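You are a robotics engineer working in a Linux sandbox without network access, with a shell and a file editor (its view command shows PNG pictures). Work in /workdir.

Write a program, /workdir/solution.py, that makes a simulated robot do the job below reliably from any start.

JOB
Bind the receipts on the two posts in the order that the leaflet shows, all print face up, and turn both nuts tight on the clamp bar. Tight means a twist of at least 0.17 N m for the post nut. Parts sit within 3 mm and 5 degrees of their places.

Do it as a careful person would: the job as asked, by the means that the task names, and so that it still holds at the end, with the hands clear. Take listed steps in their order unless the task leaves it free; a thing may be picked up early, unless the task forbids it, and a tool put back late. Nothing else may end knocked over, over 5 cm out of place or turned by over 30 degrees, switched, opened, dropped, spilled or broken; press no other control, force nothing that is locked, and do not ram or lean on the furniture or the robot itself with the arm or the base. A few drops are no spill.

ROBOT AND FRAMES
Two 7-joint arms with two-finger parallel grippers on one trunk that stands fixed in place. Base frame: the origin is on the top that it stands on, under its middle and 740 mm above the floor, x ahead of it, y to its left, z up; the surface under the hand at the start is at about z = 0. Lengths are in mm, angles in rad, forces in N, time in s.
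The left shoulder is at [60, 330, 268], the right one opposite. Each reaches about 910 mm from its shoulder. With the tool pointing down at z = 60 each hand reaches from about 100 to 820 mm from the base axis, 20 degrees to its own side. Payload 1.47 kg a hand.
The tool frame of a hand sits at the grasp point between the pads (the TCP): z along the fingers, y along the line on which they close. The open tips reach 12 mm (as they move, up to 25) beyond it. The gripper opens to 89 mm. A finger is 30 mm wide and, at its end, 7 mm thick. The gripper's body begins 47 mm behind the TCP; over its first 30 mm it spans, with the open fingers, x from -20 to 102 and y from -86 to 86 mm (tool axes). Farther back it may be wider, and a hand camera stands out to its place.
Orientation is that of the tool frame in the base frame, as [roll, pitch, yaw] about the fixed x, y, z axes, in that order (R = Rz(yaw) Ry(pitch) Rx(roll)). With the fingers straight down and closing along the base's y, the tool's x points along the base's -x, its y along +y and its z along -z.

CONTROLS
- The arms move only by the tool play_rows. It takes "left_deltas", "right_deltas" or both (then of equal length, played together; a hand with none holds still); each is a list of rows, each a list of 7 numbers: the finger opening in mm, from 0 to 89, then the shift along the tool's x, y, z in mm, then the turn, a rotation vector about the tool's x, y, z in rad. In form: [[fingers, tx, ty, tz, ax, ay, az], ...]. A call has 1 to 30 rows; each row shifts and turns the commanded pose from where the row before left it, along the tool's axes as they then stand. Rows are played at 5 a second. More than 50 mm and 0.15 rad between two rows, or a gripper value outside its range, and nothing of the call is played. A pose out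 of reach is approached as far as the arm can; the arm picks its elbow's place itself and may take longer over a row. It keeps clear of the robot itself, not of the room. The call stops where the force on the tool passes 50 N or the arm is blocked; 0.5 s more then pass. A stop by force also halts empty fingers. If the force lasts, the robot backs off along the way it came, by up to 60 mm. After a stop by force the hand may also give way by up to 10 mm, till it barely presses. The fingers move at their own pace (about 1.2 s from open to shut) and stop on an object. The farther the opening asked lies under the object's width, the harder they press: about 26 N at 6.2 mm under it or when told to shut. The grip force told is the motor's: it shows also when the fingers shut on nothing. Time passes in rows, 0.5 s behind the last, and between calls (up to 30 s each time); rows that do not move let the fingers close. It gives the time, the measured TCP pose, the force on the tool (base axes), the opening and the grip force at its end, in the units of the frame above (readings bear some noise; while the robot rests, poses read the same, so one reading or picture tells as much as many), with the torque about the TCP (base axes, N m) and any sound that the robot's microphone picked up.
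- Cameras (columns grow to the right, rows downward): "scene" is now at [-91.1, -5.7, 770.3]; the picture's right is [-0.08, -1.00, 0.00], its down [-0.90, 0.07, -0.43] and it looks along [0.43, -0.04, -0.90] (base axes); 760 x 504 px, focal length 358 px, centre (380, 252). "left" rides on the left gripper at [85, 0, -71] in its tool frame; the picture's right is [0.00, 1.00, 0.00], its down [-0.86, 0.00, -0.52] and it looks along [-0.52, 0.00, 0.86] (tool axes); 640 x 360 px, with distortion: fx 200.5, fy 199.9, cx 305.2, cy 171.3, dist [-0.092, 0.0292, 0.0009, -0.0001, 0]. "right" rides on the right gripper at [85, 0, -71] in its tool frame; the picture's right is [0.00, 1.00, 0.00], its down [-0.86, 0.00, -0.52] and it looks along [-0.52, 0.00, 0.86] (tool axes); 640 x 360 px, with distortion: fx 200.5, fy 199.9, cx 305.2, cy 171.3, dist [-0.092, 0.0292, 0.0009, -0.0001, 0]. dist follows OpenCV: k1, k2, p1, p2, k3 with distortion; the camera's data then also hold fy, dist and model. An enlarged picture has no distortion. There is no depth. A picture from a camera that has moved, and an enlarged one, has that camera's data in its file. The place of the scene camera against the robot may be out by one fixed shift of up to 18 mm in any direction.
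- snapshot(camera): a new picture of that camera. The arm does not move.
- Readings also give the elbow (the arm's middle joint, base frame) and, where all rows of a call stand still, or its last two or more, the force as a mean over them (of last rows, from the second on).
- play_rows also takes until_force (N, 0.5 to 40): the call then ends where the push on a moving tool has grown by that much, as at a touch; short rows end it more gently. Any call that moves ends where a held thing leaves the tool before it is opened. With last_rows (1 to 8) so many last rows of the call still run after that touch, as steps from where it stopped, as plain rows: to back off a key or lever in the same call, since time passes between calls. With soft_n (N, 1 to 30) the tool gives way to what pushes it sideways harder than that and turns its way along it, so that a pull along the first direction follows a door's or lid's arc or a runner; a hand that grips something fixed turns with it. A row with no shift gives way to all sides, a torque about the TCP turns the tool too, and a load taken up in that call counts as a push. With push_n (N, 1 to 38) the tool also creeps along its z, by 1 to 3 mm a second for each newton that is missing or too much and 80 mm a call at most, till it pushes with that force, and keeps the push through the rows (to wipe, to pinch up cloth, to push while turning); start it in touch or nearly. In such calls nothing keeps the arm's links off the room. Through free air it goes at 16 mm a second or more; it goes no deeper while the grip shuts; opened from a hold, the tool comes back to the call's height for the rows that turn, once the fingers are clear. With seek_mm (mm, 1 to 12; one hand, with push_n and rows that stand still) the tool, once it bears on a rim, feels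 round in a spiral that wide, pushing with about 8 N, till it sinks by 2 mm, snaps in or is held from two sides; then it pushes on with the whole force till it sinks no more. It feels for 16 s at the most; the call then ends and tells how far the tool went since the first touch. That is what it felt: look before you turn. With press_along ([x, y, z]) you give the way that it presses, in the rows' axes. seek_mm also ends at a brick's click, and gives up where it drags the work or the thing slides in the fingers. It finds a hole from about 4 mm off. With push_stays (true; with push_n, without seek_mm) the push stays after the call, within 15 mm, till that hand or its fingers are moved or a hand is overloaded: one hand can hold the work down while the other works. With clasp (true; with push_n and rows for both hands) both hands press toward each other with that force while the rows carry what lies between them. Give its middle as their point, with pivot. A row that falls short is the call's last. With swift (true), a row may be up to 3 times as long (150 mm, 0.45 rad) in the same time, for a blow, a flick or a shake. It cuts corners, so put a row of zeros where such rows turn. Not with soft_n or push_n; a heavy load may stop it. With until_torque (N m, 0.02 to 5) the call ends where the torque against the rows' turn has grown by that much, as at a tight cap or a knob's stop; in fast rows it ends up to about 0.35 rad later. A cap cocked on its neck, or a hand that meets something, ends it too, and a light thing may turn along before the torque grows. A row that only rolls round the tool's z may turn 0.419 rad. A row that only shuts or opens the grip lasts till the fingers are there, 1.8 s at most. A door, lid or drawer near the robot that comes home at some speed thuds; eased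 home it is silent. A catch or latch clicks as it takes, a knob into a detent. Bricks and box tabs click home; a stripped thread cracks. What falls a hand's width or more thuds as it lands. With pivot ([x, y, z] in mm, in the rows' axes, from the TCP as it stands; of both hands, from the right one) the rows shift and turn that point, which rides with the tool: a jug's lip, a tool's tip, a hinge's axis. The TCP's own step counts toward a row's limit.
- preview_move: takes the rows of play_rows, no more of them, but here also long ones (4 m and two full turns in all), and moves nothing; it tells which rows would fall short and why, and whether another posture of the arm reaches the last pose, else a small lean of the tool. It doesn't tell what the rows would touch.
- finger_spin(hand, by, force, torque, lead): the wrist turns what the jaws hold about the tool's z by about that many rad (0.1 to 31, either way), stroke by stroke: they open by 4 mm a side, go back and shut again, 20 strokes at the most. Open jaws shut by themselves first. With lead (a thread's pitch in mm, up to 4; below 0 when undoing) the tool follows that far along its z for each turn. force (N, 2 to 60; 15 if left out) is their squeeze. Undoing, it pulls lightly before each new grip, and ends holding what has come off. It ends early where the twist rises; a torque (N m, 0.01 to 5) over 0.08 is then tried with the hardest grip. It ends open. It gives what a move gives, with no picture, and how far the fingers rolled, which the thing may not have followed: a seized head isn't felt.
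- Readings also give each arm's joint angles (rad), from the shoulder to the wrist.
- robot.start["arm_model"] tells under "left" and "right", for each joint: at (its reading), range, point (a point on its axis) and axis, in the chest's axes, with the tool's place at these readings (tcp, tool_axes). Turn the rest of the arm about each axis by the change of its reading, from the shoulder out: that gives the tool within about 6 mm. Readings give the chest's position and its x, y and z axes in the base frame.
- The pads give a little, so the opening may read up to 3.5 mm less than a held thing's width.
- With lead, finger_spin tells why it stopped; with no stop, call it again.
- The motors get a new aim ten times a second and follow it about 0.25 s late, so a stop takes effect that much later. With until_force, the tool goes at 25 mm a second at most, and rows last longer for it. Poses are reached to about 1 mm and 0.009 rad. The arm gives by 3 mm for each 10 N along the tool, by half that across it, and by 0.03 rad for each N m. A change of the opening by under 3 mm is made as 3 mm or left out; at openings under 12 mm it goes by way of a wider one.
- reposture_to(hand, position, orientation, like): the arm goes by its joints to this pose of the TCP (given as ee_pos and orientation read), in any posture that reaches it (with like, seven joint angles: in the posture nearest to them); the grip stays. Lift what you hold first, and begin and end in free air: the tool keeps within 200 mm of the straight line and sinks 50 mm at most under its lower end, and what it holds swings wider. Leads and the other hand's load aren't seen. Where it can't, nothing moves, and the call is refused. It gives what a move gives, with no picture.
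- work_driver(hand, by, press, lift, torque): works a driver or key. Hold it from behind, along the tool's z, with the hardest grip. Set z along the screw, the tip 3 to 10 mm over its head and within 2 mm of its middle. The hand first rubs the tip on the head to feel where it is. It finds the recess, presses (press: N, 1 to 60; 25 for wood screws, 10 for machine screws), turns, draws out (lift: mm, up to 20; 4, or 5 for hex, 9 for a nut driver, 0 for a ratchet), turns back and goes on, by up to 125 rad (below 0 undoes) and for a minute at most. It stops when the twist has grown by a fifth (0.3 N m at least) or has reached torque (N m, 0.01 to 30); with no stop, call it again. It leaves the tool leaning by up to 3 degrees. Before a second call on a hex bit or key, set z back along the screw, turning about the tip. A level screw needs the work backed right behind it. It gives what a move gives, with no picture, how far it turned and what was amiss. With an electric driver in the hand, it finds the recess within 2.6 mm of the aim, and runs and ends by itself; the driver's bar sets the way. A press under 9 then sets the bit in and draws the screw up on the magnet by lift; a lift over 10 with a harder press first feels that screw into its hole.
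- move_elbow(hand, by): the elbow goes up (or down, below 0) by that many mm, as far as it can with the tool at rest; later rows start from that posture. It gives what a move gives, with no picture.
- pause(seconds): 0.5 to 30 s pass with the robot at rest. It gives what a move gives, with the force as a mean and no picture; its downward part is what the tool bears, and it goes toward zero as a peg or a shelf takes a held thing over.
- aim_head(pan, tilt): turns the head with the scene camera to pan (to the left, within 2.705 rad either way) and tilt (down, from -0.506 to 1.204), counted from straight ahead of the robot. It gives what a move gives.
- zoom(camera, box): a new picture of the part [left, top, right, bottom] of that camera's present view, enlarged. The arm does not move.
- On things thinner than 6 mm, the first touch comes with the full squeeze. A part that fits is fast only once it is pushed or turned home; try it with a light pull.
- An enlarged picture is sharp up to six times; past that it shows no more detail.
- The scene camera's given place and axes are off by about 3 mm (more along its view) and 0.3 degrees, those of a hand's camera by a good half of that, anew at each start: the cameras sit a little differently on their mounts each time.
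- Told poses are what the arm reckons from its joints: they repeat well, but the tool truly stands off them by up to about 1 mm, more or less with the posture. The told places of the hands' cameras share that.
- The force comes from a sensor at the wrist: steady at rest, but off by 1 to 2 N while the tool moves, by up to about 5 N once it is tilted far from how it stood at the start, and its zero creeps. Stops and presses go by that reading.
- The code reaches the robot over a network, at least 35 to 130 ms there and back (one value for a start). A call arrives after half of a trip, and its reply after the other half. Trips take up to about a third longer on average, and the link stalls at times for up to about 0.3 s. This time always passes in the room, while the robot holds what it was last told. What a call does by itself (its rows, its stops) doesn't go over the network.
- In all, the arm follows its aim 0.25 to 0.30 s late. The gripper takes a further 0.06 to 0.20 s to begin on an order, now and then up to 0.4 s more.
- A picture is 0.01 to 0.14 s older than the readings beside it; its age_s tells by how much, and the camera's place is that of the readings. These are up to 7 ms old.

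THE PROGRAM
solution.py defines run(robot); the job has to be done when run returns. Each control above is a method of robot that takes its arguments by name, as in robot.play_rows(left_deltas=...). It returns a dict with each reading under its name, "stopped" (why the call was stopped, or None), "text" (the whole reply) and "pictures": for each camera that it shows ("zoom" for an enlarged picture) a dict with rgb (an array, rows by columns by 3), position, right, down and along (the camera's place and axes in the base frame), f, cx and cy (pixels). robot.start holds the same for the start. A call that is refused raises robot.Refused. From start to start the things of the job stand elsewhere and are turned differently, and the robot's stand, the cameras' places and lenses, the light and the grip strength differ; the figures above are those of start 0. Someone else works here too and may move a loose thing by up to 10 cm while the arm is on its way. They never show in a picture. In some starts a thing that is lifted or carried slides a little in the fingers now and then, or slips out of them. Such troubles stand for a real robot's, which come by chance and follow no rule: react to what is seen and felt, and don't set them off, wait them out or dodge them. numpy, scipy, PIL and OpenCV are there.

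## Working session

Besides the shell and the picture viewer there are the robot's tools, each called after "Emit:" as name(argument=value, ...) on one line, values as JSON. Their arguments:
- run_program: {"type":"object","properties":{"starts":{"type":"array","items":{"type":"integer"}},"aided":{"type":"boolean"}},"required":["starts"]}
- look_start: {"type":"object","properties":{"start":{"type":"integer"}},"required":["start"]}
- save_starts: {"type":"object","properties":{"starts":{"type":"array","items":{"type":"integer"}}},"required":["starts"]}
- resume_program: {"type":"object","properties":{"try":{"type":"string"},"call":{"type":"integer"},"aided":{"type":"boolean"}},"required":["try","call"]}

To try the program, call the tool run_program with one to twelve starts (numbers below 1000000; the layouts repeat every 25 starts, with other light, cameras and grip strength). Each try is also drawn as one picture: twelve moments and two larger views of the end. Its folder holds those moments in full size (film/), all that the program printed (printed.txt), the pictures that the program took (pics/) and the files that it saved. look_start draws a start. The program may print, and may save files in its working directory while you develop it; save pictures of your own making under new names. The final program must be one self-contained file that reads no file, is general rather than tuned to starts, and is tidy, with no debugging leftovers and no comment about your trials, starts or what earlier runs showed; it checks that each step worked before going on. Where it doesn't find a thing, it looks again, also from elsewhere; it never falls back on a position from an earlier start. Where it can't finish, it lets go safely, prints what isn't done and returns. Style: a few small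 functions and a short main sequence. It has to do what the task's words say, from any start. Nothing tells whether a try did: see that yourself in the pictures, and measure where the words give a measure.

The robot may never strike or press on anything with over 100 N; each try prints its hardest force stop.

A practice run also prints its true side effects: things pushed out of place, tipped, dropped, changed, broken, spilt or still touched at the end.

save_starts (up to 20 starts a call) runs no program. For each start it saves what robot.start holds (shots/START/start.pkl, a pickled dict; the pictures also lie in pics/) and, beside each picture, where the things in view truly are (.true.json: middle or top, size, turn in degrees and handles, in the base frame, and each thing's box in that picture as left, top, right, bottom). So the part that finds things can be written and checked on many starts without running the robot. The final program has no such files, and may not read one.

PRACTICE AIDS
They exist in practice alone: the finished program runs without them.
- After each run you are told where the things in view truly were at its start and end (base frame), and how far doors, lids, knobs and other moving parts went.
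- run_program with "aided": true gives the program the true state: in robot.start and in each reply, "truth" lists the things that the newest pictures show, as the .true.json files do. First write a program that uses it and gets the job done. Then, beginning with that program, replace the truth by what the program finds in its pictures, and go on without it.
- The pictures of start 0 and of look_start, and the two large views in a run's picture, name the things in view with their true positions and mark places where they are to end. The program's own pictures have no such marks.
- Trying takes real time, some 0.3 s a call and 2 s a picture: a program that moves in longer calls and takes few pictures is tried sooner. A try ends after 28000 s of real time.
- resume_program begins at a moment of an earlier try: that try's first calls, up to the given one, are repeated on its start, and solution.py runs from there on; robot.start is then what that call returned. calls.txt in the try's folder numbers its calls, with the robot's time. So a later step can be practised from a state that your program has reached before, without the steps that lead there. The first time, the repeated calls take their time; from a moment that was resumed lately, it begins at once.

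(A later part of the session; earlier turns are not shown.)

View /workdir/view/a.png

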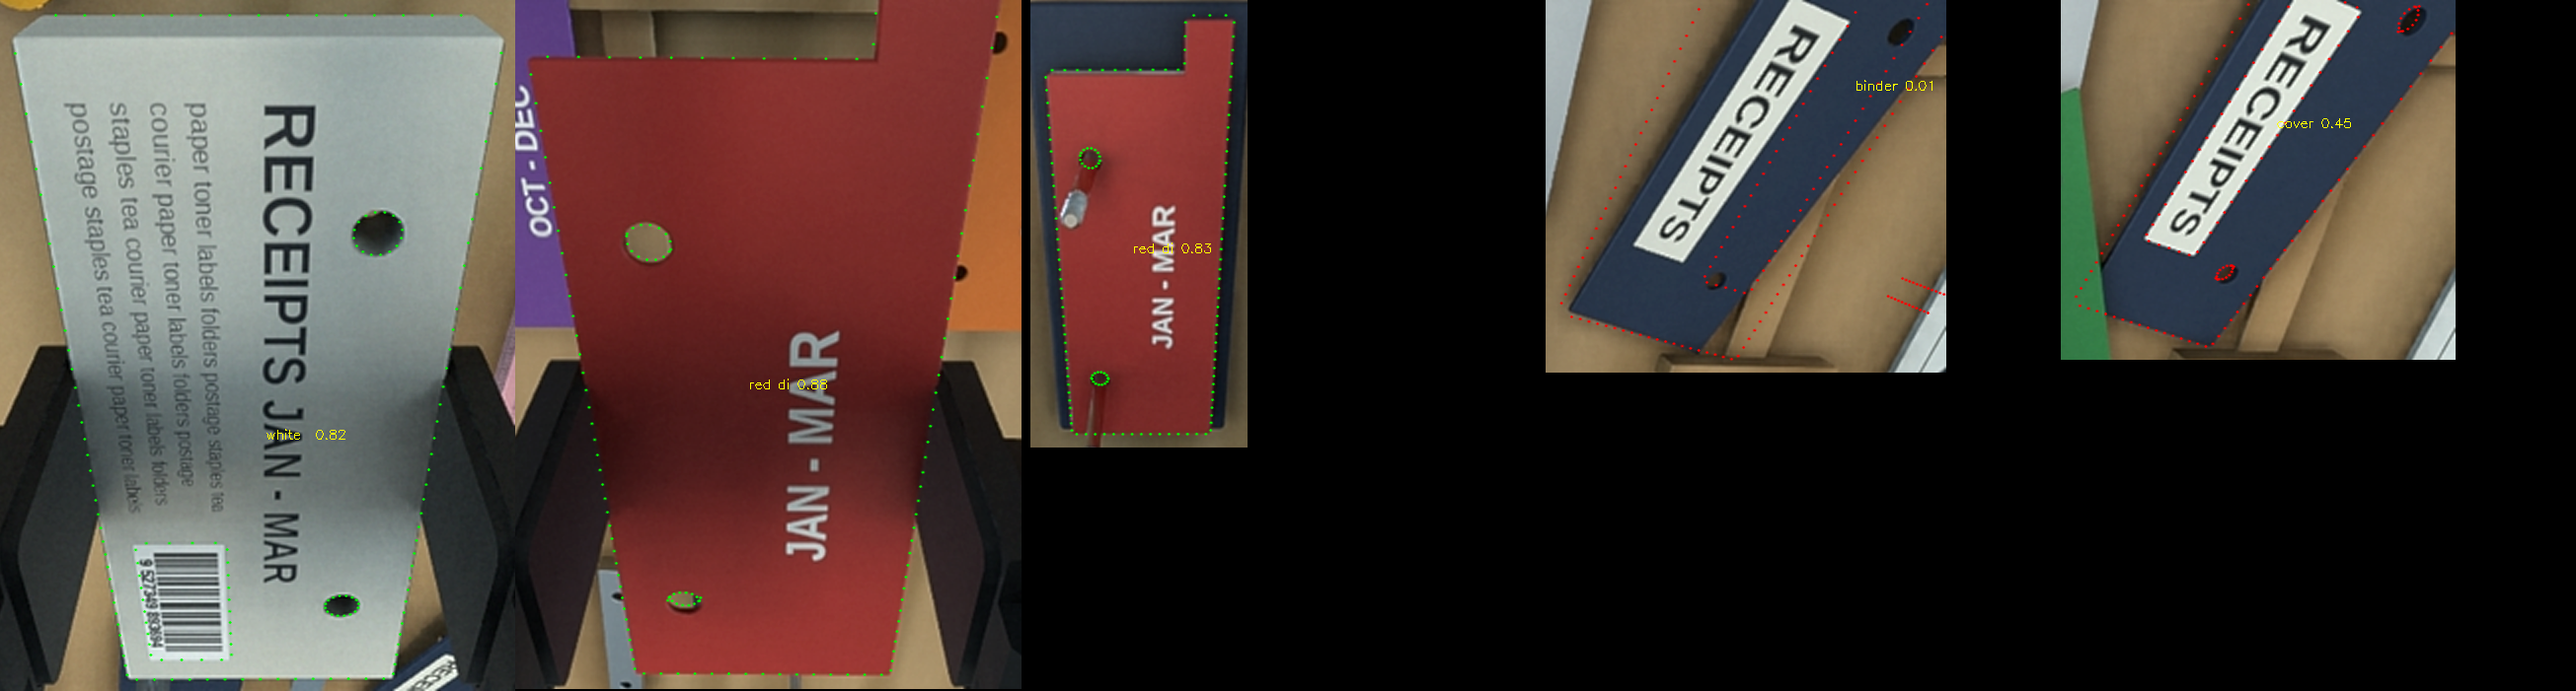

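```bash
cd /workdir && ls -la . src dev runs && cat src/a_head.py && cat src/b_see.py
```

```text
.:
total 64
drwxr-xr-x  9 agent agent  4096 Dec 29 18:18 .
drwxr-xr-x 22 root  root   4096 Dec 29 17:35 ..
drwxr-xr-x  2 agent agent  4096 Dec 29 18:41 dev
-rw-r--r--  1 agent agent   623 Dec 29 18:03 mont.py
drwxr-xr-x  2 agent agent  4096 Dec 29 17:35 pics
drwxr-xr-x 10 agent agent  4096 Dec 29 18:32 runs
drwxr-xr-x 42 agent agent  4096 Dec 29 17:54 shots
-rw-r--r--  1 agent agent 20687 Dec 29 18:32 solution.py
drwxr-xr-x  2 agent agent  4096 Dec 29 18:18 src
drwxr-xr-x  3 agent agent  4096 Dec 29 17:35 start0
drwxr-xr-x  2 agent agent  4096 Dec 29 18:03 view

dev:
total 56
drwxr-xr-x 2 agent agent  4096 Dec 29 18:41 .
drwxr-xr-x 9 agent agent  4096 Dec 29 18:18 ..
-rw-r--r-- 1 agent agent  1112 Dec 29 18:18 P.py
-rw-r--r-- 1 agent agent  3433 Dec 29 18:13 base.py
-rw-r--r-- 1 agent agent  1866 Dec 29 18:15 col.py
-rw-r--r-- 1 agent agent   863 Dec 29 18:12 kin.py
-rw-r--r-- 1 agent agent 14738 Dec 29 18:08 layouts.json
-rw-r--r-- 1 agent agent   559 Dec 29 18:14 show.py
-rw-r--r-- 1 agent agent   542 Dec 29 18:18 t1.py
-rw-r--r-- 1 agent agent  1616 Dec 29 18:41 t2.py
-rw-r--r-- 1 agent agent  1242 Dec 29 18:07 tools.py

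runs:
total 40
drwxr-xr-x 10 agent agent 4096 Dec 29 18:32 .
drwxr-xr-x  9 agent agent 4096 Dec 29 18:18 ..
drwxr-xr-x  4 agent agent 4096 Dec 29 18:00 003_start0
drwxr-xr-x  4 agent agent 4096 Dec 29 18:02 004_start0
drwxr-xr-x  4 agent agent 4096 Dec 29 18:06 005_start0
drwxr-xr-x  4 agent agent 4096 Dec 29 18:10 006_start0
drwxr-xr-x  4 agent agent 4096 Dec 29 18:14 007_start0
drwxr-xr-x  4 agent agent 4096 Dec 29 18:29 008_start0
drwxr-xr-x  4 agent agent 4096 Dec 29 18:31 009_start0
drwxr-xr-x  4 agent agent 4096 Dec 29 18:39 010_start0

src:
total 24
drwxr-xr-x 2 agent agent 4096 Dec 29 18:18 .
drwxr-xr-x 9 agent agent 4096 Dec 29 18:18 ..
-rw-r--r-- 1 agent agent 2737 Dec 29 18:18 a_head.py
-rw-r--r-- 1 agent agent 9592 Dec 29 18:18 b_see.py
"""Binds the receipts: wads, dividers, cover and clamp bar go onto the posts, then both nuts are turned tight.

Lengths are in mm, angles in rad. A pose is a 4x4 matrix in the base frame. A part's frame lies in the middle
of its top face, x along its length, y toward its holes, z out of its print.
"""
from dataclasses import dataclass, replace

import cv2
import numpy as np
from scipy.spatial.transform import Rotation


@dataclass(frozen=True)
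class Part:
    name: str
    size: tuple           # length, width, thickness
    colour: tuple         # log red/green, log blue/green and log brightness, each against the wood of the top
    holes: tuple = ()     # x, y, radius
    label: tuple = ()     # left, bottom, right, top
    tab: float = None     # y of a divider's tab
    shade: float = 0.35   # how far the log brightness may stray
    round: bool = False


def punched(y):
    return (-40, y, 3.25), (40, y, 3.25)


def wad(name, colour):
    return Part(name + " wad", (130, 55, 12), colour, punched(15.5), label=(21.6, -22, 57.8, -5.8))


def divider(name, colour, tab):
    return Part(name + " divider", (130, 55, 1.5), colour, punched(15.5), tab=tab, shade=0.5)


NAVY = (-0.37, 0.57, -0.62)
BACK = Part("binder back", (156, 70, 9), NAVY, label=(-66, 6, 54, 25))
COVER = Part("cover", (134, 57, 3), NAVY, punched(15.5), label=(-38, -19, 38, 1))
BAR = Part("clamp bar", (120, 18, 9), (-0.22, 0.34, 0.35), punched(0), shade=0.7)
NUT = Part("nut", (25, 25, 16), (-0.2, 0.31, -0.8), ((0, 0, 2.5),), shade=0.45, round=True)
LEAFLET_ORDER = (
    wad("white", (-0.2, 0.28, 0.5)), divider("red", (0.79, 0.26, -0.31), -20.6),
    wad("yellow", (-0.15, -0.22, 0.36)), divider("green", (-0.93, -0.2, -0.37), -6.9),
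    wad("pink", (0.11, 0.38, 0.3)), divider("orange", (0.4, -0.4, -0.05), 6.9),
    wad("blue", (-0.44, 0.5, 0.3)), divider("purple", (0.2, 0.99, -0.12), 20.6),
    COVER, BAR)
POSTS = np.array([[-46, 15.5, 78], [34, 15.5, 78]])   # their tips, in the frame of the back


# ---------------------------------------------------------------- poses

def pose(position=(0, 0, 0), turn=(0, 0, 0)):
    matrix = np.eye(4)
    matrix[:3, :3] = Rotation.from_rotvec(turn).as_matrix()
    matrix[:3, 3] = position
    return matrix


def level(x, y, z, yaw=0.0):
    return pose((x, y, z), (0, 0, yaw))


def apply(matrix, points):
    return np.asarray(points, float) @ matrix[:3, :3].T + matrix[:3, 3]


def turn_of(matrix):
    return Rotation.from_matrix(matrix[:3, :3]).as_rotvec()


def yaw_of(matrix):
    return np.arctan2(matrix[1, 0], matrix[0, 0])


def tilt_of(matrix):
    return np.arccos(min(1.0, abs(matrix[2, 2])))


def wrap(angle):
    return (angle + np.pi) % (2 * np.pi) - np.pi


inv = np.linalg.inv


# ---------------------------------------------------------------- seeing

def project(picture, points):
    rays = points - picture["position"]
    depth = np.maximum(rays @ picture["along"], 1.0)
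    return np.stack([picture["f"] * (rays @ picture["right"]) / depth + picture["cx"] - 0.5,
                     picture["f"] * (rays @ picture["down"]) / depth + picture["cy"] - 0.5], -1)


def sample(image, pixels):
    """Colours at these pixels; NaN outside the picture."""
    return cv2.remap(image, pixels.astype(np.float32), None, cv2.INTER_LINEAR, borderValue=(np.nan,) * 3)


def tint(rgb):
    red, green, blue = np.moveaxis(np.log(rgb + 4.0), -1, 0)
    return np.stack([red - green, blue - green, (red + green + blue) / 3], -1)


def wood_tint(picture):
    """The tint of the wooden top, which stands for the camera's colour cast and exposure."""
    tints = tint(picture["rgb"][::3, ::3]).reshape(-1, 3)
    wooden = (np.abs(tints[:, :2] - (0.18, -0.31)) < 0.17).all(1)
    return np.median(tints[wooden], 0) if wooden.sum() > 200 else np.array([0.18, -0.31, 4.45])


def likeness(picture, rgb, part):
    """How well each colour suits the part, from 0 to 1. Shadow dulls a colour, so vivid ones get more slack."""
    off = tint(rgb) - picture["wood"] - part.colour
    slack = 0.075 + 0.16 * np.hypot(part.colour[0] + 0.19, part.colour[1] - 0.31)
    far = (off[..., 0] ** 2 + off[..., 1] ** 2) / slack ** 2 + ((off[..., 2] + 0.1) / (1.4 * part.shade)) ** 2
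    return np.nan_to_num(1 / (1 + (far / 2) ** 2))


def box_corners(left, bottom, right, top):
    return np.array([[left, bottom], [right, bottom], [right, top], [left, top]], float)


def circle(x, y, radius, count):
    angles = np.arange(count) * 2 * np.pi / count
    return np.c_[x + radius * np.cos(angles), y + radius * np.sin(angles)]


def outline(part):
    x, y = np.array(part.size[:2]) / 2
    if part.round:
        return circle(0, 0, x, 40)
    corners = box_corners(-x, -y, x, y)
    if part.tab is None:
        return corners
    return np.insert(corners, 2, box_corners(x, part.tab - 6.9, x + 14, part.tab + 6.9), axis=0)


def contour(corners, eye, depth):
    """Points and tangents along a counterclockwise polygon; where its wall shows, along the wall's foot."""
    edges = []
    for start, end in zip(corners, np.roll(corners, -1, 0)):
        length = np.linalg.norm(end - start)
        if length > 0.5:
            count, (tx, ty) = max(1, int(length / 3.5)), (end - start) / length
            z = -depth if (eye[:2] - start) @ (ty, -tx) > 0 else 0
            edges += [[*(start + (end - start) * (i + 0.5) / count), z, tx, ty, 0] for i in range(count)]
    return np.array(edges)


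def visible_edges(part, eye):
    """The part's edges as seen from the eye: rows of point, tangent and group (0 outline, 1 holes, 2 label)."""
    thickness = part.size[2]
    groups = [(0, contour(outline(part), eye, thickness))]
    groups += [(1, contour(circle(*hole, 16)[::-1], eye, thickness * (thickness < 4))) for hole in part.holes]
    if part.label:
        groups.append((2, contour(box_corners(*part.label), eye, 0)))
    if part is BACK:
        for tip in POSTS:
            across = np.cross(eye - tip, (0, 0, 1))
            across *= 2.5 / np.linalg.norm(across)
            groups.append((1, np.array([[*(tip + side * across - (0, 0, below)), 0, 0, side]
                                        for side in (-1, 1) for below in np.arange(2.5, 16, 1.2)])))
    return np.vstack([np.c_[edges, np.full(len(edges), group)] for group, edges in groups])


def hidden(points, eye, blocks):
    """Which points lie behind any block: a pose with the low and the high corner of a box."""
    mask = np.zeros(len(points), bool)
    for place, low, high in blocks:
        start = apply(inv(place), eye)
        rays = apply(inv(place), points) - start + 1e-9
        crossings = np.sort([(np.array(low) - start) / rays, (np.array(high) - start) / rays], 0)
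        enter, leave = crossings[0].max(1), crossings[1].min(1)
        mask |= (enter < leave) & (enter < 1) & (leave > 0)
    return mask


def edge_offsets(picture, part, place, reach, blocks):
    """For each edge point: how far off (px) the picture's edge lies, within about reach mm, and how clear it is."""
    edges = visible_edges(part, apply(inv(place), picture["position"]))
    edges = edges[~hidden(apply(place, edges[:, :3]), picture["position"], blocks)]
    pixels = project(picture, apply(place, edges[:, :3]))
    along = project(picture, apply(place, edges[:, :3] + edges[:, 3:6])) - pixels
    along /= np.linalg.norm(along, axis=1, keepdims=True) + 1e-9
    outward = along[:, ::-1] * (-1, 1)
    span = max(1.5, reach * picture["f"] / np.linalg.norm(place[:3, 3] - picture["position"]))
    steps = np.arange(-int(span) - 4, int(span) + 4.1, 0.5)
    line = pixels[:, None] + steps[:, None] * outward[:, None]
    colours = np.mean([sample(picture["smooth"], line + shift * along[:, None]) for shift in (-1, 0, 1)], 0)
    change = np.nan_to_num(np.linalg.norm(np.sqrt(colours[:, 8:-4]) - np.sqrt(colours[:, 4:-8]), axis=2))
    steps = steps[6:-6]
    own = likeness(picture, colours, part)
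    border = np.where(edges[:, 6:] == 0, 0.15 + own[:, 1:-11] * (1.2 - own[:, 11:-1]), 1)
    peaks = (change >= np.roll(change, 1, 1)) & (change >= np.roll(change, -1, 1))
    merit = (peaks * np.sqrt(change) * border * np.exp(-0.5 * (steps / span) ** 2))[:, 1:-1]
    best, rows = merit.argmax(1) + 1, np.arange(len(edges))
    before, at, after = (change[rows, best + i] for i in (-1, 0, 1))
    offsets = steps[best] + 0.25 * (before - after) / np.minimum(before - 2 * at + after, -1e-6)
    clarity = np.clip((at - 0.25) / 0.5, 0, 1) * (merit.max(1) > 0)
    inside = np.isfinite(colours).all((1, 2))
    return edges[inside], outward[inside], offsets[inside], clarity[inside], span


def fit(picture, part, guess, slack, blocks=()):
    """Refines a pose until the part's edges lie on the picture's. slack: how far its height (mm) and tilt may be off.

    Returns the pose and the share of the edges that were found, for the worst of outline, holes and label.
    """
    place = guess
    prior = np.diag(1 / np.array([30, 30, slack[0], slack[1], slack[1], 1e-4 if part.round else 0.5]))
    for reach in (7, 5, 3.5, 2.5, 1.5, 1, 0.7, 0.7):
        if len(visible_edges(part, np.ones(3))) == 0:
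            break
        edges, outward, offsets, clarity, span = edge_offsets(picture, part, place, reach, blocks)
        if len(edges) < 25:
            return place, 0.0
        pixels = project(picture, apply(place, edges[:, :3]))
        slopes = np.stack([((project(picture, apply(place @ pose(d[:3], d[3:]), edges[:, :3])) - pixels)
                            * outward).sum(1) for d in np.eye(6) * 1e-3], 1) * 1e3
        drift = inv(guess) @ place
        drift, step = np.r_[drift[:3, 3], turn_of(drift)], np.zeros(6)
        for scale in (span, span / 2, span / 3, span / 4):
            weights = clarity / (1 + ((offsets - slopes @ step) / scale) ** 2) ** 2 / scale ** 2 / 4
            step = np.linalg.solve(slopes.T * weights @ slopes + prior ** 2,
                                   slopes.T @ (weights * offsets) - prior ** 2 @ drift)
        place = place @ pose(step[:3], step[3:])
    found = clarity * (np.abs(offsets - slopes @ step) < 0.7 * span)
    return place, min(found[edges[:, 6] == group].mean() for group in set(edges[:, 6]))


def patches(picture, part, plane, extent, count):
    """Poses in the plane, within extent (x, y) of its origin, of the patches most like the part in colour and shape."""
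    cell = 2.0
    length, width, thickness = part.size
    xs, ys = (np.arange(-half - length / 2, half + length / 2, cell) for half in extent)
    grid = np.stack([*np.meshgrid(xs, ys), np.full((len(ys), len(xs)), -thickness / 2)], -1)
    like = likeness(picture, sample(picture["smooth"], project(picture, apply(plane, grid))), part).astype(np.float32)
    u, v = np.meshgrid(*[np.arange(-int(length / 3) - 4, int(length / 3) + 5) * cell] * 2)
    angles = [0] if part.round else np.arange(0, np.pi, np.pi / 45)
    scores = []
    for angle in angles:
        x, y = u * np.cos(angle) + v * np.sin(angle), v * np.cos(angle) - u * np.sin(angle)
        out = np.hypot(x, y) - length / 2 if part.round else np.maximum(abs(x) - length / 2, abs(y) - width / 2)
        rim, ring = (out < 0) & (out > -14), (out > 2) & (out < 10)
        scores.append(cv2.filter2D(like, -1, rim / rim.sum() - 0.8 * ring / ring.sum(), borderType=cv2.BORDER_CONSTANT))
    score, turn = np.max(scores, 0), np.argmax(scores, 0)
    for _ in range(count):
        at = np.unravel_index(score.argmax(), score.shape)
        if score[at] < 0.25:
            return
        yield plane @ level(*grid[at][:2], 0, angles[turn[at]])
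        score[np.linalg.norm(grid - grid[at], axis=2) < max(width / 2, 25)] = 0


def detect(picture, part, plane, extent, slack, blocks=(), count=3):
    """All good sightings of the part near the plane's origin, as (quality, pose), the best first."""
    sightings = []
    for patch in patches(picture, part, plane, extent, count):
        turns = (0,) if part.round or part is BAR else (0, np.pi)
        fits = [fit(picture, part, patch @ level(0, 0, 0, turn), slack, blocks) for turn in turns]
        sightings.append(max(fits, key=lambda result: result[1])[::-1])
    return sorted(sightings, key=lambda sighting: -sighting[0])


def develop(picture, wood):
    return dict(picture, wood=wood, smooth=cv2.GaussianBlur(picture["rgb"].astype(np.float32), (0, 0), 0.7))
```

```bash
cd /workdir && cat dev/base.py && cat dev/P.py && cat dev/t1.py && cat dev/t2.py && cat dev/show.py dev/tools.py dev/kin.py
```

```text
import numpy as np, cv2, pickle
from scipy.spatial.transform import Rotation as Rot
np.set_printoptions(precision=2,suppress=True,linewidth=160)
def frame(R,p):
    T=np.eye(4);T[:3,:3]=R;T[:3,3]=p;return T
def down(x,y,z,yaw):
    c,s=np.cos(yaw),np.sin(yaw)
    return frame([[c,s,0],[s,-c,0],[0,0,-1]],[x,y,z])
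def rows_between(A,B,grip,step=40,turn=.13):
    rv=Rot.from_matrix(A[:3,:3].T@B[:3,:3]).as_rotvec()
    n=max(1,int(np.ceil(max(np.linalg.norm(B[:3,3]-A[:3,3])/step,np.linalg.norm(rv)/turn))))
    out=[];R=A[:3,:3]
    for i in range(n):
        out.append([float(grip),*map(float,R.T@(B[:3,3]-A[:3,3])/n),*map(float,rv/n)])
        R=R@Rot.from_rotvec(rv/n).as_matrix()
    return out
class Bot:
    def __init__(s,robot):
        s.robot=robot;s.r=robot.start;s.grip={h:(89 if s.r[h+'_grip_width']>85 else max(0,s.r[h+'_grip_width']-(4 if s.r[h+'_grasp_force']>5 else 0))) for h in('left','right')};s.pics=[]
    def pose(s,h): return frame(Rot.from_euler('xyz',s.r[h+'_orientation']).as_matrix(),s.r[h+'_ee_pos'])
    def play(s,h,rows,**k):
        for i in range(0,len(rows),30):
            s.r=s.robot.play_rows(**{h+'_deltas':rows[i:i+30]},**k)
            if s.r['stopped']: break
        s.grip[h]=rows[-1][0]
        return s.r['stopped']
    def move(s,h,T,grip=None,step=40,**k):
        return s.play(h,rows_between(s.pose(h),T,s.grip[h] if grip is None else grip,step),**k)
    def jaw(s,h,g): return s.play(h,[[g,0,0,0,0,0,0]])
    def show(s,h,tag=''):
        r=s.r;print(tag,'t',r['time'],r[h+'_ee_pos'],r[h+'_orientation'],'F',r[h+'_ft_force'],'M',r[h+'_wrist_torque'],'w',r[h+'_grip_width'],r[h+'_grasp_force'],(r['stopped'] or '')[:40])
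    def zoom(s,cam,box,tag=''):
        p=s.robot.zoom(camera=cam,box=box)['pictures']['zoom'];s.keep(p,cam,tag);return p
    def snap(s,cam,tag=''):
        p=s.robot.snapshot(camera=cam)['pictures'][cam];s.keep(p,cam,tag);return p
    def keep(s,p,cam,tag):
        s.pics.append(dict(p,cam=cam,tag=tag,T={h:s.pose(h) for h in('left','right')},w={h:s.r[h+'_grip_width'] for h in('left','right')}))
    def save(s): pickle.dump(s.pics,open('pics.pkl','wb'))
def reach(g): return np.interp(g,[0,9,25,30,40,55,62,70,89],[24.6,25.1,25.2,24.8,24,22,20.7,18.7,12.2])
def rows_path(A,path,grip,step=45,turn=.14):
    rows=[]
    for B in path:
        rows+=rows_between(A,B,grip,step,turn);A=B
    return rows
def yaw_of(T): return np.arctan2(T[1,0],T[0,0])
def wrap(a): return (a+np.pi)%(2*np.pi)-np.pi
SIDE={'left':1,'right':-1}
def azim(h,p): return np.arctan2(p[1]-330*SIDE[h],p[0]-60)
def leg(h,A,B):
    a,b=A[:3,3],B[:3,3]
    ya=azim(h,a)+wrap(yaw_of(A)-azim(h,a));yb=azim(h,b)+wrap(yaw_of(B)-azim(h,b))
    return [down(*(a+(b-a)*t),ya+(yb-ya)*t) for t in(1/3,2/3)]+[B]
def fly(b,h,B):
    b.play(h,rows_path(b.pose(h),leg(h,b.pose(h),B),b.grip[h]))
    if 'out of reach' in b.r['text']: print([l for l in b.r['text'].split('\n') if 'reach' in l])
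def settle(b,h,T):
    for i in range(3):
        if np.abs(b.pose(h)[:3,3]-T[:3,3]).max()<.6: break
        b.move(h,T)
def home(b,h,flipped=False):
    s=SIDE[h];T=down(200,520*s,300,0 if not flipped else np.pi)
    b.r=b.robot.reposture_to(hand=h,position=list(T[:3,3]),orientation=list(Rot.from_matrix(T[:3,:3]).as_euler('xyz')),like=[-.3,-.96,-.39,2.5,-.32,1.56,-.53] if not flipped else [-0.21,-0.38,-0.52,2.15,2.95,-1.32,-0.65])
    print('home',h,b.r['time'],b.r[h+'_joint angles'],b.r['stopped'])
import sys,pickle,json,time
sys.path.insert(0,'/workdir');sys.path.insert(0,'/workdir/dev')
exec(open('/workdir/src/a_head.py').read()+open('/workdir/src/b_see.py').read())
from mont import mont
np.set_printoptions(precision=2,suppress=True,linewidth=170)
ALL={p.name.split()[0]:p for p in LEAFLET_ORDER};ALL.update(back=BACK,bar=BAR,nut=NUT)
def draw(pic,items,s=1,blocks=(),crop=False):
    im=cv2.convertScaleAbs(cv2.resize(np.ascontiguousarray(pic['rgb'][:,:,::-1]),None,fx=s,fy=s,interpolation=cv2.INTER_CUBIC),alpha=1.3);Q=[]
    for part,T,q in items:
        e=visible_edges(part,apply(inv(T),pic['position']));X=apply(T,e[:,:3]);X=X[~hidden(X,pic['position'],blocks)]
        px=(project(pic,X)+.5)*s-.5;Q.append(px)
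        for u in px: cv2.circle(im,tuple(int(v*16) for v in u),12,(0,255,0) if q>.5 else (0,0,255),-1,cv2.LINE_AA,4)
        if len(px): cv2.putText(im,'%s %.2f'%(part.name[:6],q),tuple(int(v) for v in px.mean(0)),0,.45,(0,255,255),1)
    if crop and Q:
        Q=np.vstack(Q);a=np.maximum(Q.min(0)-15,0).astype(int);b=(Q.max(0)+15).astype(int);im=im[a[1]:b[1],a[0]:b[0]]
    return im
from P import *
from tools import load
pic=load('runs/006_start0/pics/031_zoom.png');pic=develop(pic,wood_tint(pic));items=[]
for n,part in ALL.items():
    t=time.time()
    z=13.5 if part.tab is not None else 12 if part is COVER else part.size[2]
    S=detect(pic,part,level(270,-50,z),(300,450),(15,.15 if part is COVER else .01),count=4)
    print(n,'%.1fs'%(time.time()-t),[(round(q,2),T[:3,3].round().tolist(),round(np.degrees(yaw_of(T)))) for q,T in S])
    items+=[(part,T,q) for q,T in S]
cv2.imwrite('view/a.png',draw(pic,items,2))
from P import *
from tools import load
P=pickle.load(open('runs/007_start0/pics.pkl','rb'));ims=[]
wood={c:wood_tint(load('runs/007_start0/pics/000_%s.png'%c)) for c in('left','right')}
print(wood,[wood_tint(p) for p in P[:12:2]])
def resid(pic,part,T,blocks=()):
    e,o,off,cl,span=edge_offsets(pic,part,T,1.0,blocks);X=apply(T,e[:,:3])
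    n=np.c_[e[:,4],-e[:,3],0*e[:,0]]@T[:3,:3].T;sc=((project(pic,X+n)-project(pic,X))*o).sum(1);mm=off/np.where(abs(sc)>.05,sc,pic['f']/150);s=''
    for g in(0,1,2):
        for nm,m in(('+x',e[:,4]>.7),('-x',e[:,4]<-.7),('+y',e[:,3]<-.7),('-y',e[:,3]>.7),('post',abs(e[:,5])>.5)):
            m=m&(e[:,6]==g)&(cl>.5)
            if m.any(): s+=' %d%s %.2f'%(g,nm,np.median(mm[m]))
    return s
for i,n,z in[(0,'white',12),(1,'white',None),(3,'white',None),(6,'red',13.5),(7,'red',None),(18,'green',13.5),(19,'green',None),(5,'white',21),(11,'red',22.5),(5,'back',9),(11,'back',9),(5,'cover',12),(23,'cover',12),(5,'bar',9),(5,'nut',16),(0,'yellow',12),(5,'blue',12)]:
    p=P[i];pic=develop(p,wood[p['cam']]);part=ALL[n];T=p['T'][p['cam']]
    if z is None: plane,ext=level(*T[:2,3],T[2,3]-(13 if n=='white' else 15)),(20,20)
    else: plane,ext=level(*T[:2,3],z),(200,200)
    S=detect(pic,part,plane,ext,(5,.1 if n=='cover' or z is None else .005),count=1)
    if not S: print(i,n,'none');continue
    q,F=S[0];print(i,n,'q%.2f'%q,F[:3,3],'%.2f tilt %.2f'%(np.degrees(yaw_of(F)),np.degrees(tilt_of(F))),'tool',(inv(T)@F)[:3,3],'\n     ',resid(pic,part,F))
    if i in(1,7,11) or n=='cover' and i==23: ims.append(draw(pic,[(part,F,q)],2,crop=True))
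mont(ims,'view/a.png',5)
import sys,pickle,cv2,numpy as np,re
sys.path.insert(0,'/workdir')
from mont import mont
def show(run,pat,cols=3,scale=.8,out='/workdir/view/a.png'):
    P=pickle.load(open(run+'/pics.pkl','rb'));ims=[]
    for i,p in enumerate(P):
        if re.search(pat,'%d:%s'%(i,p['tag'])):
            im=np.ascontiguousarray(p['rgb'][:,:,::-1]);cv2.putText(im,'%d %s %s'%(i,p['cam'],p['tag']),(5,18),0,.6,(0,255,255),2);ims.append(im)
    mont(ims,out,cols,scale)
if __name__=='__main__': show(sys.argv[1],sys.argv[2],*[f(a) for f,a in zip((int,float),sys.argv[3:])])
import json,cv2,numpy as np
def load(path):
    p=json.load(open(path.replace('.png','.json')));p={k:(np.array(v) if isinstance(v,list) else v) for k,v in p.items()}
    p['rgb']=cv2.imread(path)[:,:,::-1].copy();return p
def proj(p,X):
    d=np.asarray(X,float)-p['position'];z=d@p['along'];x=d@p['right']/z;y=d@p['down']/z
    if 'dist' in p:
        k1,k2,p1,p2,k3=p['dist'];r=x*x+y*y;g=1+k1*r+k2*r*r+k3*r**3
        x,y=x*g+2*p1*x*y+p2*(r+2*x*x),y*g+p1*(r+2*y*y)+2*p2*x*y
    return np.stack([p['f']*x+p['cx'],p.get('fy',p['f'])*y+p['cy']],-1)
def flat(p,c,yaw,z,w,h,s=5):
    u,v=np.meshgrid((np.arange(w*s)+.5)/s-w/2,h/2-(np.arange(h*s)+.5)/s)
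    a=np.radians(yaw);X=np.stack([c[0]+u*np.cos(a)-v*np.sin(a),c[1]+u*np.sin(a)+v*np.cos(a),0*u+z],-1)
    q=(proj(p,X)-.5).astype(np.float32)
    im=cv2.remap(p['rgb'],q[...,0],q[...,1],cv2.INTER_LINEAR)[:,:,::-1].copy()
    im=cv2.convertScaleAbs(im,alpha=1.5)
    for x in range(-w//20*10,w//2+1,10):
        X=int((x+w/2)*s);cv2.line(im,(X,0),(X,8),(255,255,255));cv2.putText(im,str(x),(X-10,20),0,.35,(255,255,255))
    for y in range(-h//20*10,h//2+1,10):
        Y=int((h/2-y)*s);cv2.line(im,(0,Y),(8,Y),(255,255,255));cv2.putText(im,str(y),(10,Y+4),0,.35,(255,255,255))
    return im
import numpy as np,pickle
from scipy.spatial.transform import Rotation as Rot
from scipy.optimize import least_squares
M=pickle.load(open('/workdir/shots/0/start.pkl','rb'))['arm_model']
def fk(h,q):
    m=M[h];R=np.eye(3);t=np.array([0,0,268.]);pts=[]
    for i in range(7):
        p=np.array(m['point'][i]);pts.append(R@p+t)
        r=Rot.from_rotvec(np.array(m['axis'][i])/np.linalg.norm(m['axis'][i])*(q[i]-m['at'][i])).as_matrix()
        t=t+R@(p-r@p);R=R@r
    T=np.eye(4);T[:3,3]=R@m['tcp']+t;T[:3,:3]=R@np.array(m['tool_axes']).T
    return T,np.array(pts)
def ik(h,T,q0,w=1e-1):
    lo,hi=np.array(M[h]['range']).T
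    def f(q):
        A,_=fk(h,q)
        return np.r_[A[:3,3]-T[:3,3],300*Rot.from_matrix(A[:3,:3].T@T[:3,:3]).as_rotvec(),w*(q-q0)]
    s=least_squares(f,np.clip(q0,lo+.01,hi-.01),bounds=(lo,hi))
    return s.x,np.abs(s.fun[:6]).max()
```

View /workdir/start0/pics/000_scene.png

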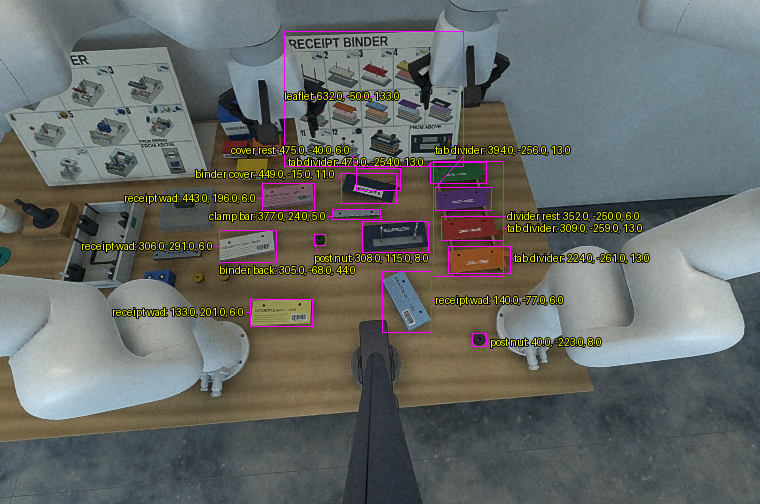

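```bash
cd /workdir && ls shots/0 shots/0/pics runs/007_start0 runs/007_start0/pics | head -100; cat shots/0/pics/*scene*.true.json | head -150; sed -n 1,20p runs/007_start0/calls.txt
```

```text
runs/007_start0:
calls.txt
film
film.png
pics
pics.pkl
printed.txt
solution.py

runs/007_start0/pics:
000_left.json
000_left.png
000_right.json
000_right.png
000_scene.json
000_scene.png
006_zoom.json
006_zoom.png
012_zoom.json
012_zoom.png
017_left.json
017_left.png
018_zoom.json
018_zoom.png
022_zoom.json
022_zoom.png
024_zoom.json
024_zoom.png
029_zoom.json
029_zoom.png
035_zoom.json
035_zoom.png
039_right.json
039_right.png
040_zoom.json
040_zoom.png
043_zoom.json
043_zoom.png
046_zoom.json
046_zoom.png
051_zoom.json
051_zoom.png
057_zoom.json
057_zoom.png
062_left.json
062_left.png
063_zoom.json
063_zoom.png
067_zoom.json
067_zoom.png
069_zoom.json
069_zoom.png
074_zoom.json
074_zoom.png
080_zoom.json
080_zoom.png
086_right.json
086_right.png
087_zoom.json
087_zoom.png
090_zoom.json
090_zoom.png
093_zoom.json
093_zoom.png

shots/0:
pics
start.pkl

shots/0/pics:
000_left.json
000_left.png
000_left.true.json
000_right.json
000_right.png
000_right.true.json
000_scene.json
000_scene.png
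000_scene.true.json
{"time_s": 0.0, "things": [{"name": "binder back", "centre": [305.0, -68.0, 44.0], "size": [156.0, 70.0, 87.0], "yaw": 91.0, "tilt": 0, "foot_top_z": [0.0, 87.0], "box": [362, 221, 428, 252]}, {"name": "receipt wad", "centre": [306.0, 291.0, 6.0], "size": [130.0, 55.0, 12.0], "yaw": -82.0, "tilt": 0, "foot_top_z": [0.0, 12.0], "box": [219, 230, 276, 262]}, {"name": "tab divider", "centre": [309.0, -259.0, 13.0], "size": [144.0, 55.0, 2.0], "yaw": -88.0, "tilt": 0, "foot_top_z": [12.0, 14.0], "box": [441, 216, 503, 240]}, {"name": "receipt wad", "centre": [133.0, 201.0, 6.0], "size": [130.0, 55.0, 12.0], "yaw": -93.0, "tilt": 0, "foot_top_z": [0.0, 12.0], "box": [250, 299, 312, 326]}, {"name": "tab divider", "centre": [479.0, -254.0, 13.0], "size": [144.0, 55.0, 2.0], "yaw": -88.0, "tilt": 0, "foot_top_z": [12.0, 14.0], "box": [430, 162, 486, 183]}, {"name": "receipt wad", "centre": [443.0, 196.0, 6.0], "size": [130.0, 55.0, 12.0], "yaw": -85.0, "tilt": 0, "foot_top_z": [0.0, 12.0], "box": [262, 183, 314, 210]}, {"name": "tab divider", "centre": [224.0, -261.0, 13.0], "size": [144.0, 55.0, 2.0], "yaw": -88.0, "tilt": 0, "foot_top_z": [12.0, 14.0], "box": [448, 246, 510, 273]}, {"name": "receipt wad", "centre": [140.0, -77.0, 6.0], "size": [130.0, 55.0, 12.0], "yaw": -158.0, "tilt": 0, "foot_top_z": [0.0, 12.0], "box": [382, 271, 431, 332]}, {"name": "tab divider", "centre": [394.0, -256.0, 13.0], "size": [144.0, 55.0, 2.0], "yaw": -88.0, "tilt": 0, "foot_top_z": [12.0, 14.0], "box": [435, 187, 491, 210]}, {"name": "binder cover", "centre": [449.0, -15.0, 11.0], "size": [134.0, 57.0, 3.0], "yaw": -107.0, "tilt": 7, "foot_top_z": [0.0, 21.0], "box": [341, 173, 396, 203]}, {"name": "clamp bar", "centre": [377.0, 24.0, 5.0], "size": [120.0, 18.0, 9.0], "yaw":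 -91.0, "tilt": 0, "foot_top_z": [0.0, 9.0], "box": [332, 209, 380, 219]}, {"name": "post nut", "centre": [40.0, -223.0, 8.0], "size": [25.0, 25.0, 16.0], "yaw": 110.0, "tilt": 0, "foot_top_z": [0.0, 16.0], "box": [472, 333, 486, 346]}, {"name": "post nut", "centre": [308.0, 115.0, 8.0], "size": [25.0, 25.0, 16.0], "yaw": 137.0, "tilt": 0, "foot_top_z": [0.0, 16.0], "box": [314, 234, 325, 245]}, {"name": "divider rest", "centre": [352.0, -250.0, 6.0], "size": [112.0, 320.0, 12.0], "yaw": -88.0, "tilt": 0, "foot_top_z": [0.0, 12.0], "box": [433, 161, 503, 276]}, {"name": "leaflet", "centre": [632.0, -50.0, 133.0], "size": [420.0, 193.0, 265.0], "yaw": -92.0, "tilt": 0, "foot_top_z": [0.0, 265.0], "box": [284, 31, 463, 166]}, {"name": "cover rest", "centre": [475.0, -40.0, 6.0], "size": [112.0, 64.0, 12.0], "yaw": -90.0, "tilt": 0, "foot_top_z": [0.0, 12.0], "box": [356, 168, 400, 190]}]}1 3.0 s reposture_to
2 5.9 s reposture_to
3 9.5 s play_rows
4 10.5 s play_rows
5 10.6 s zoom
6 11.8 s play_rows
7 12.7 s play_rows
8 14.6 s play_rows
9 16.4 s play_rows
10 16.5 s zoom
11 21.9 s play_rows
12 22.9 s play_rows
13 23.7 s play_rows
14 23.8 s snapshot
15 23.8 s zoom
16 25.9 s play_rows
17 26.9 s play_rows
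18 27.0 s zoom
19 28.0 s play_rows
20 28.3 s zoom
```

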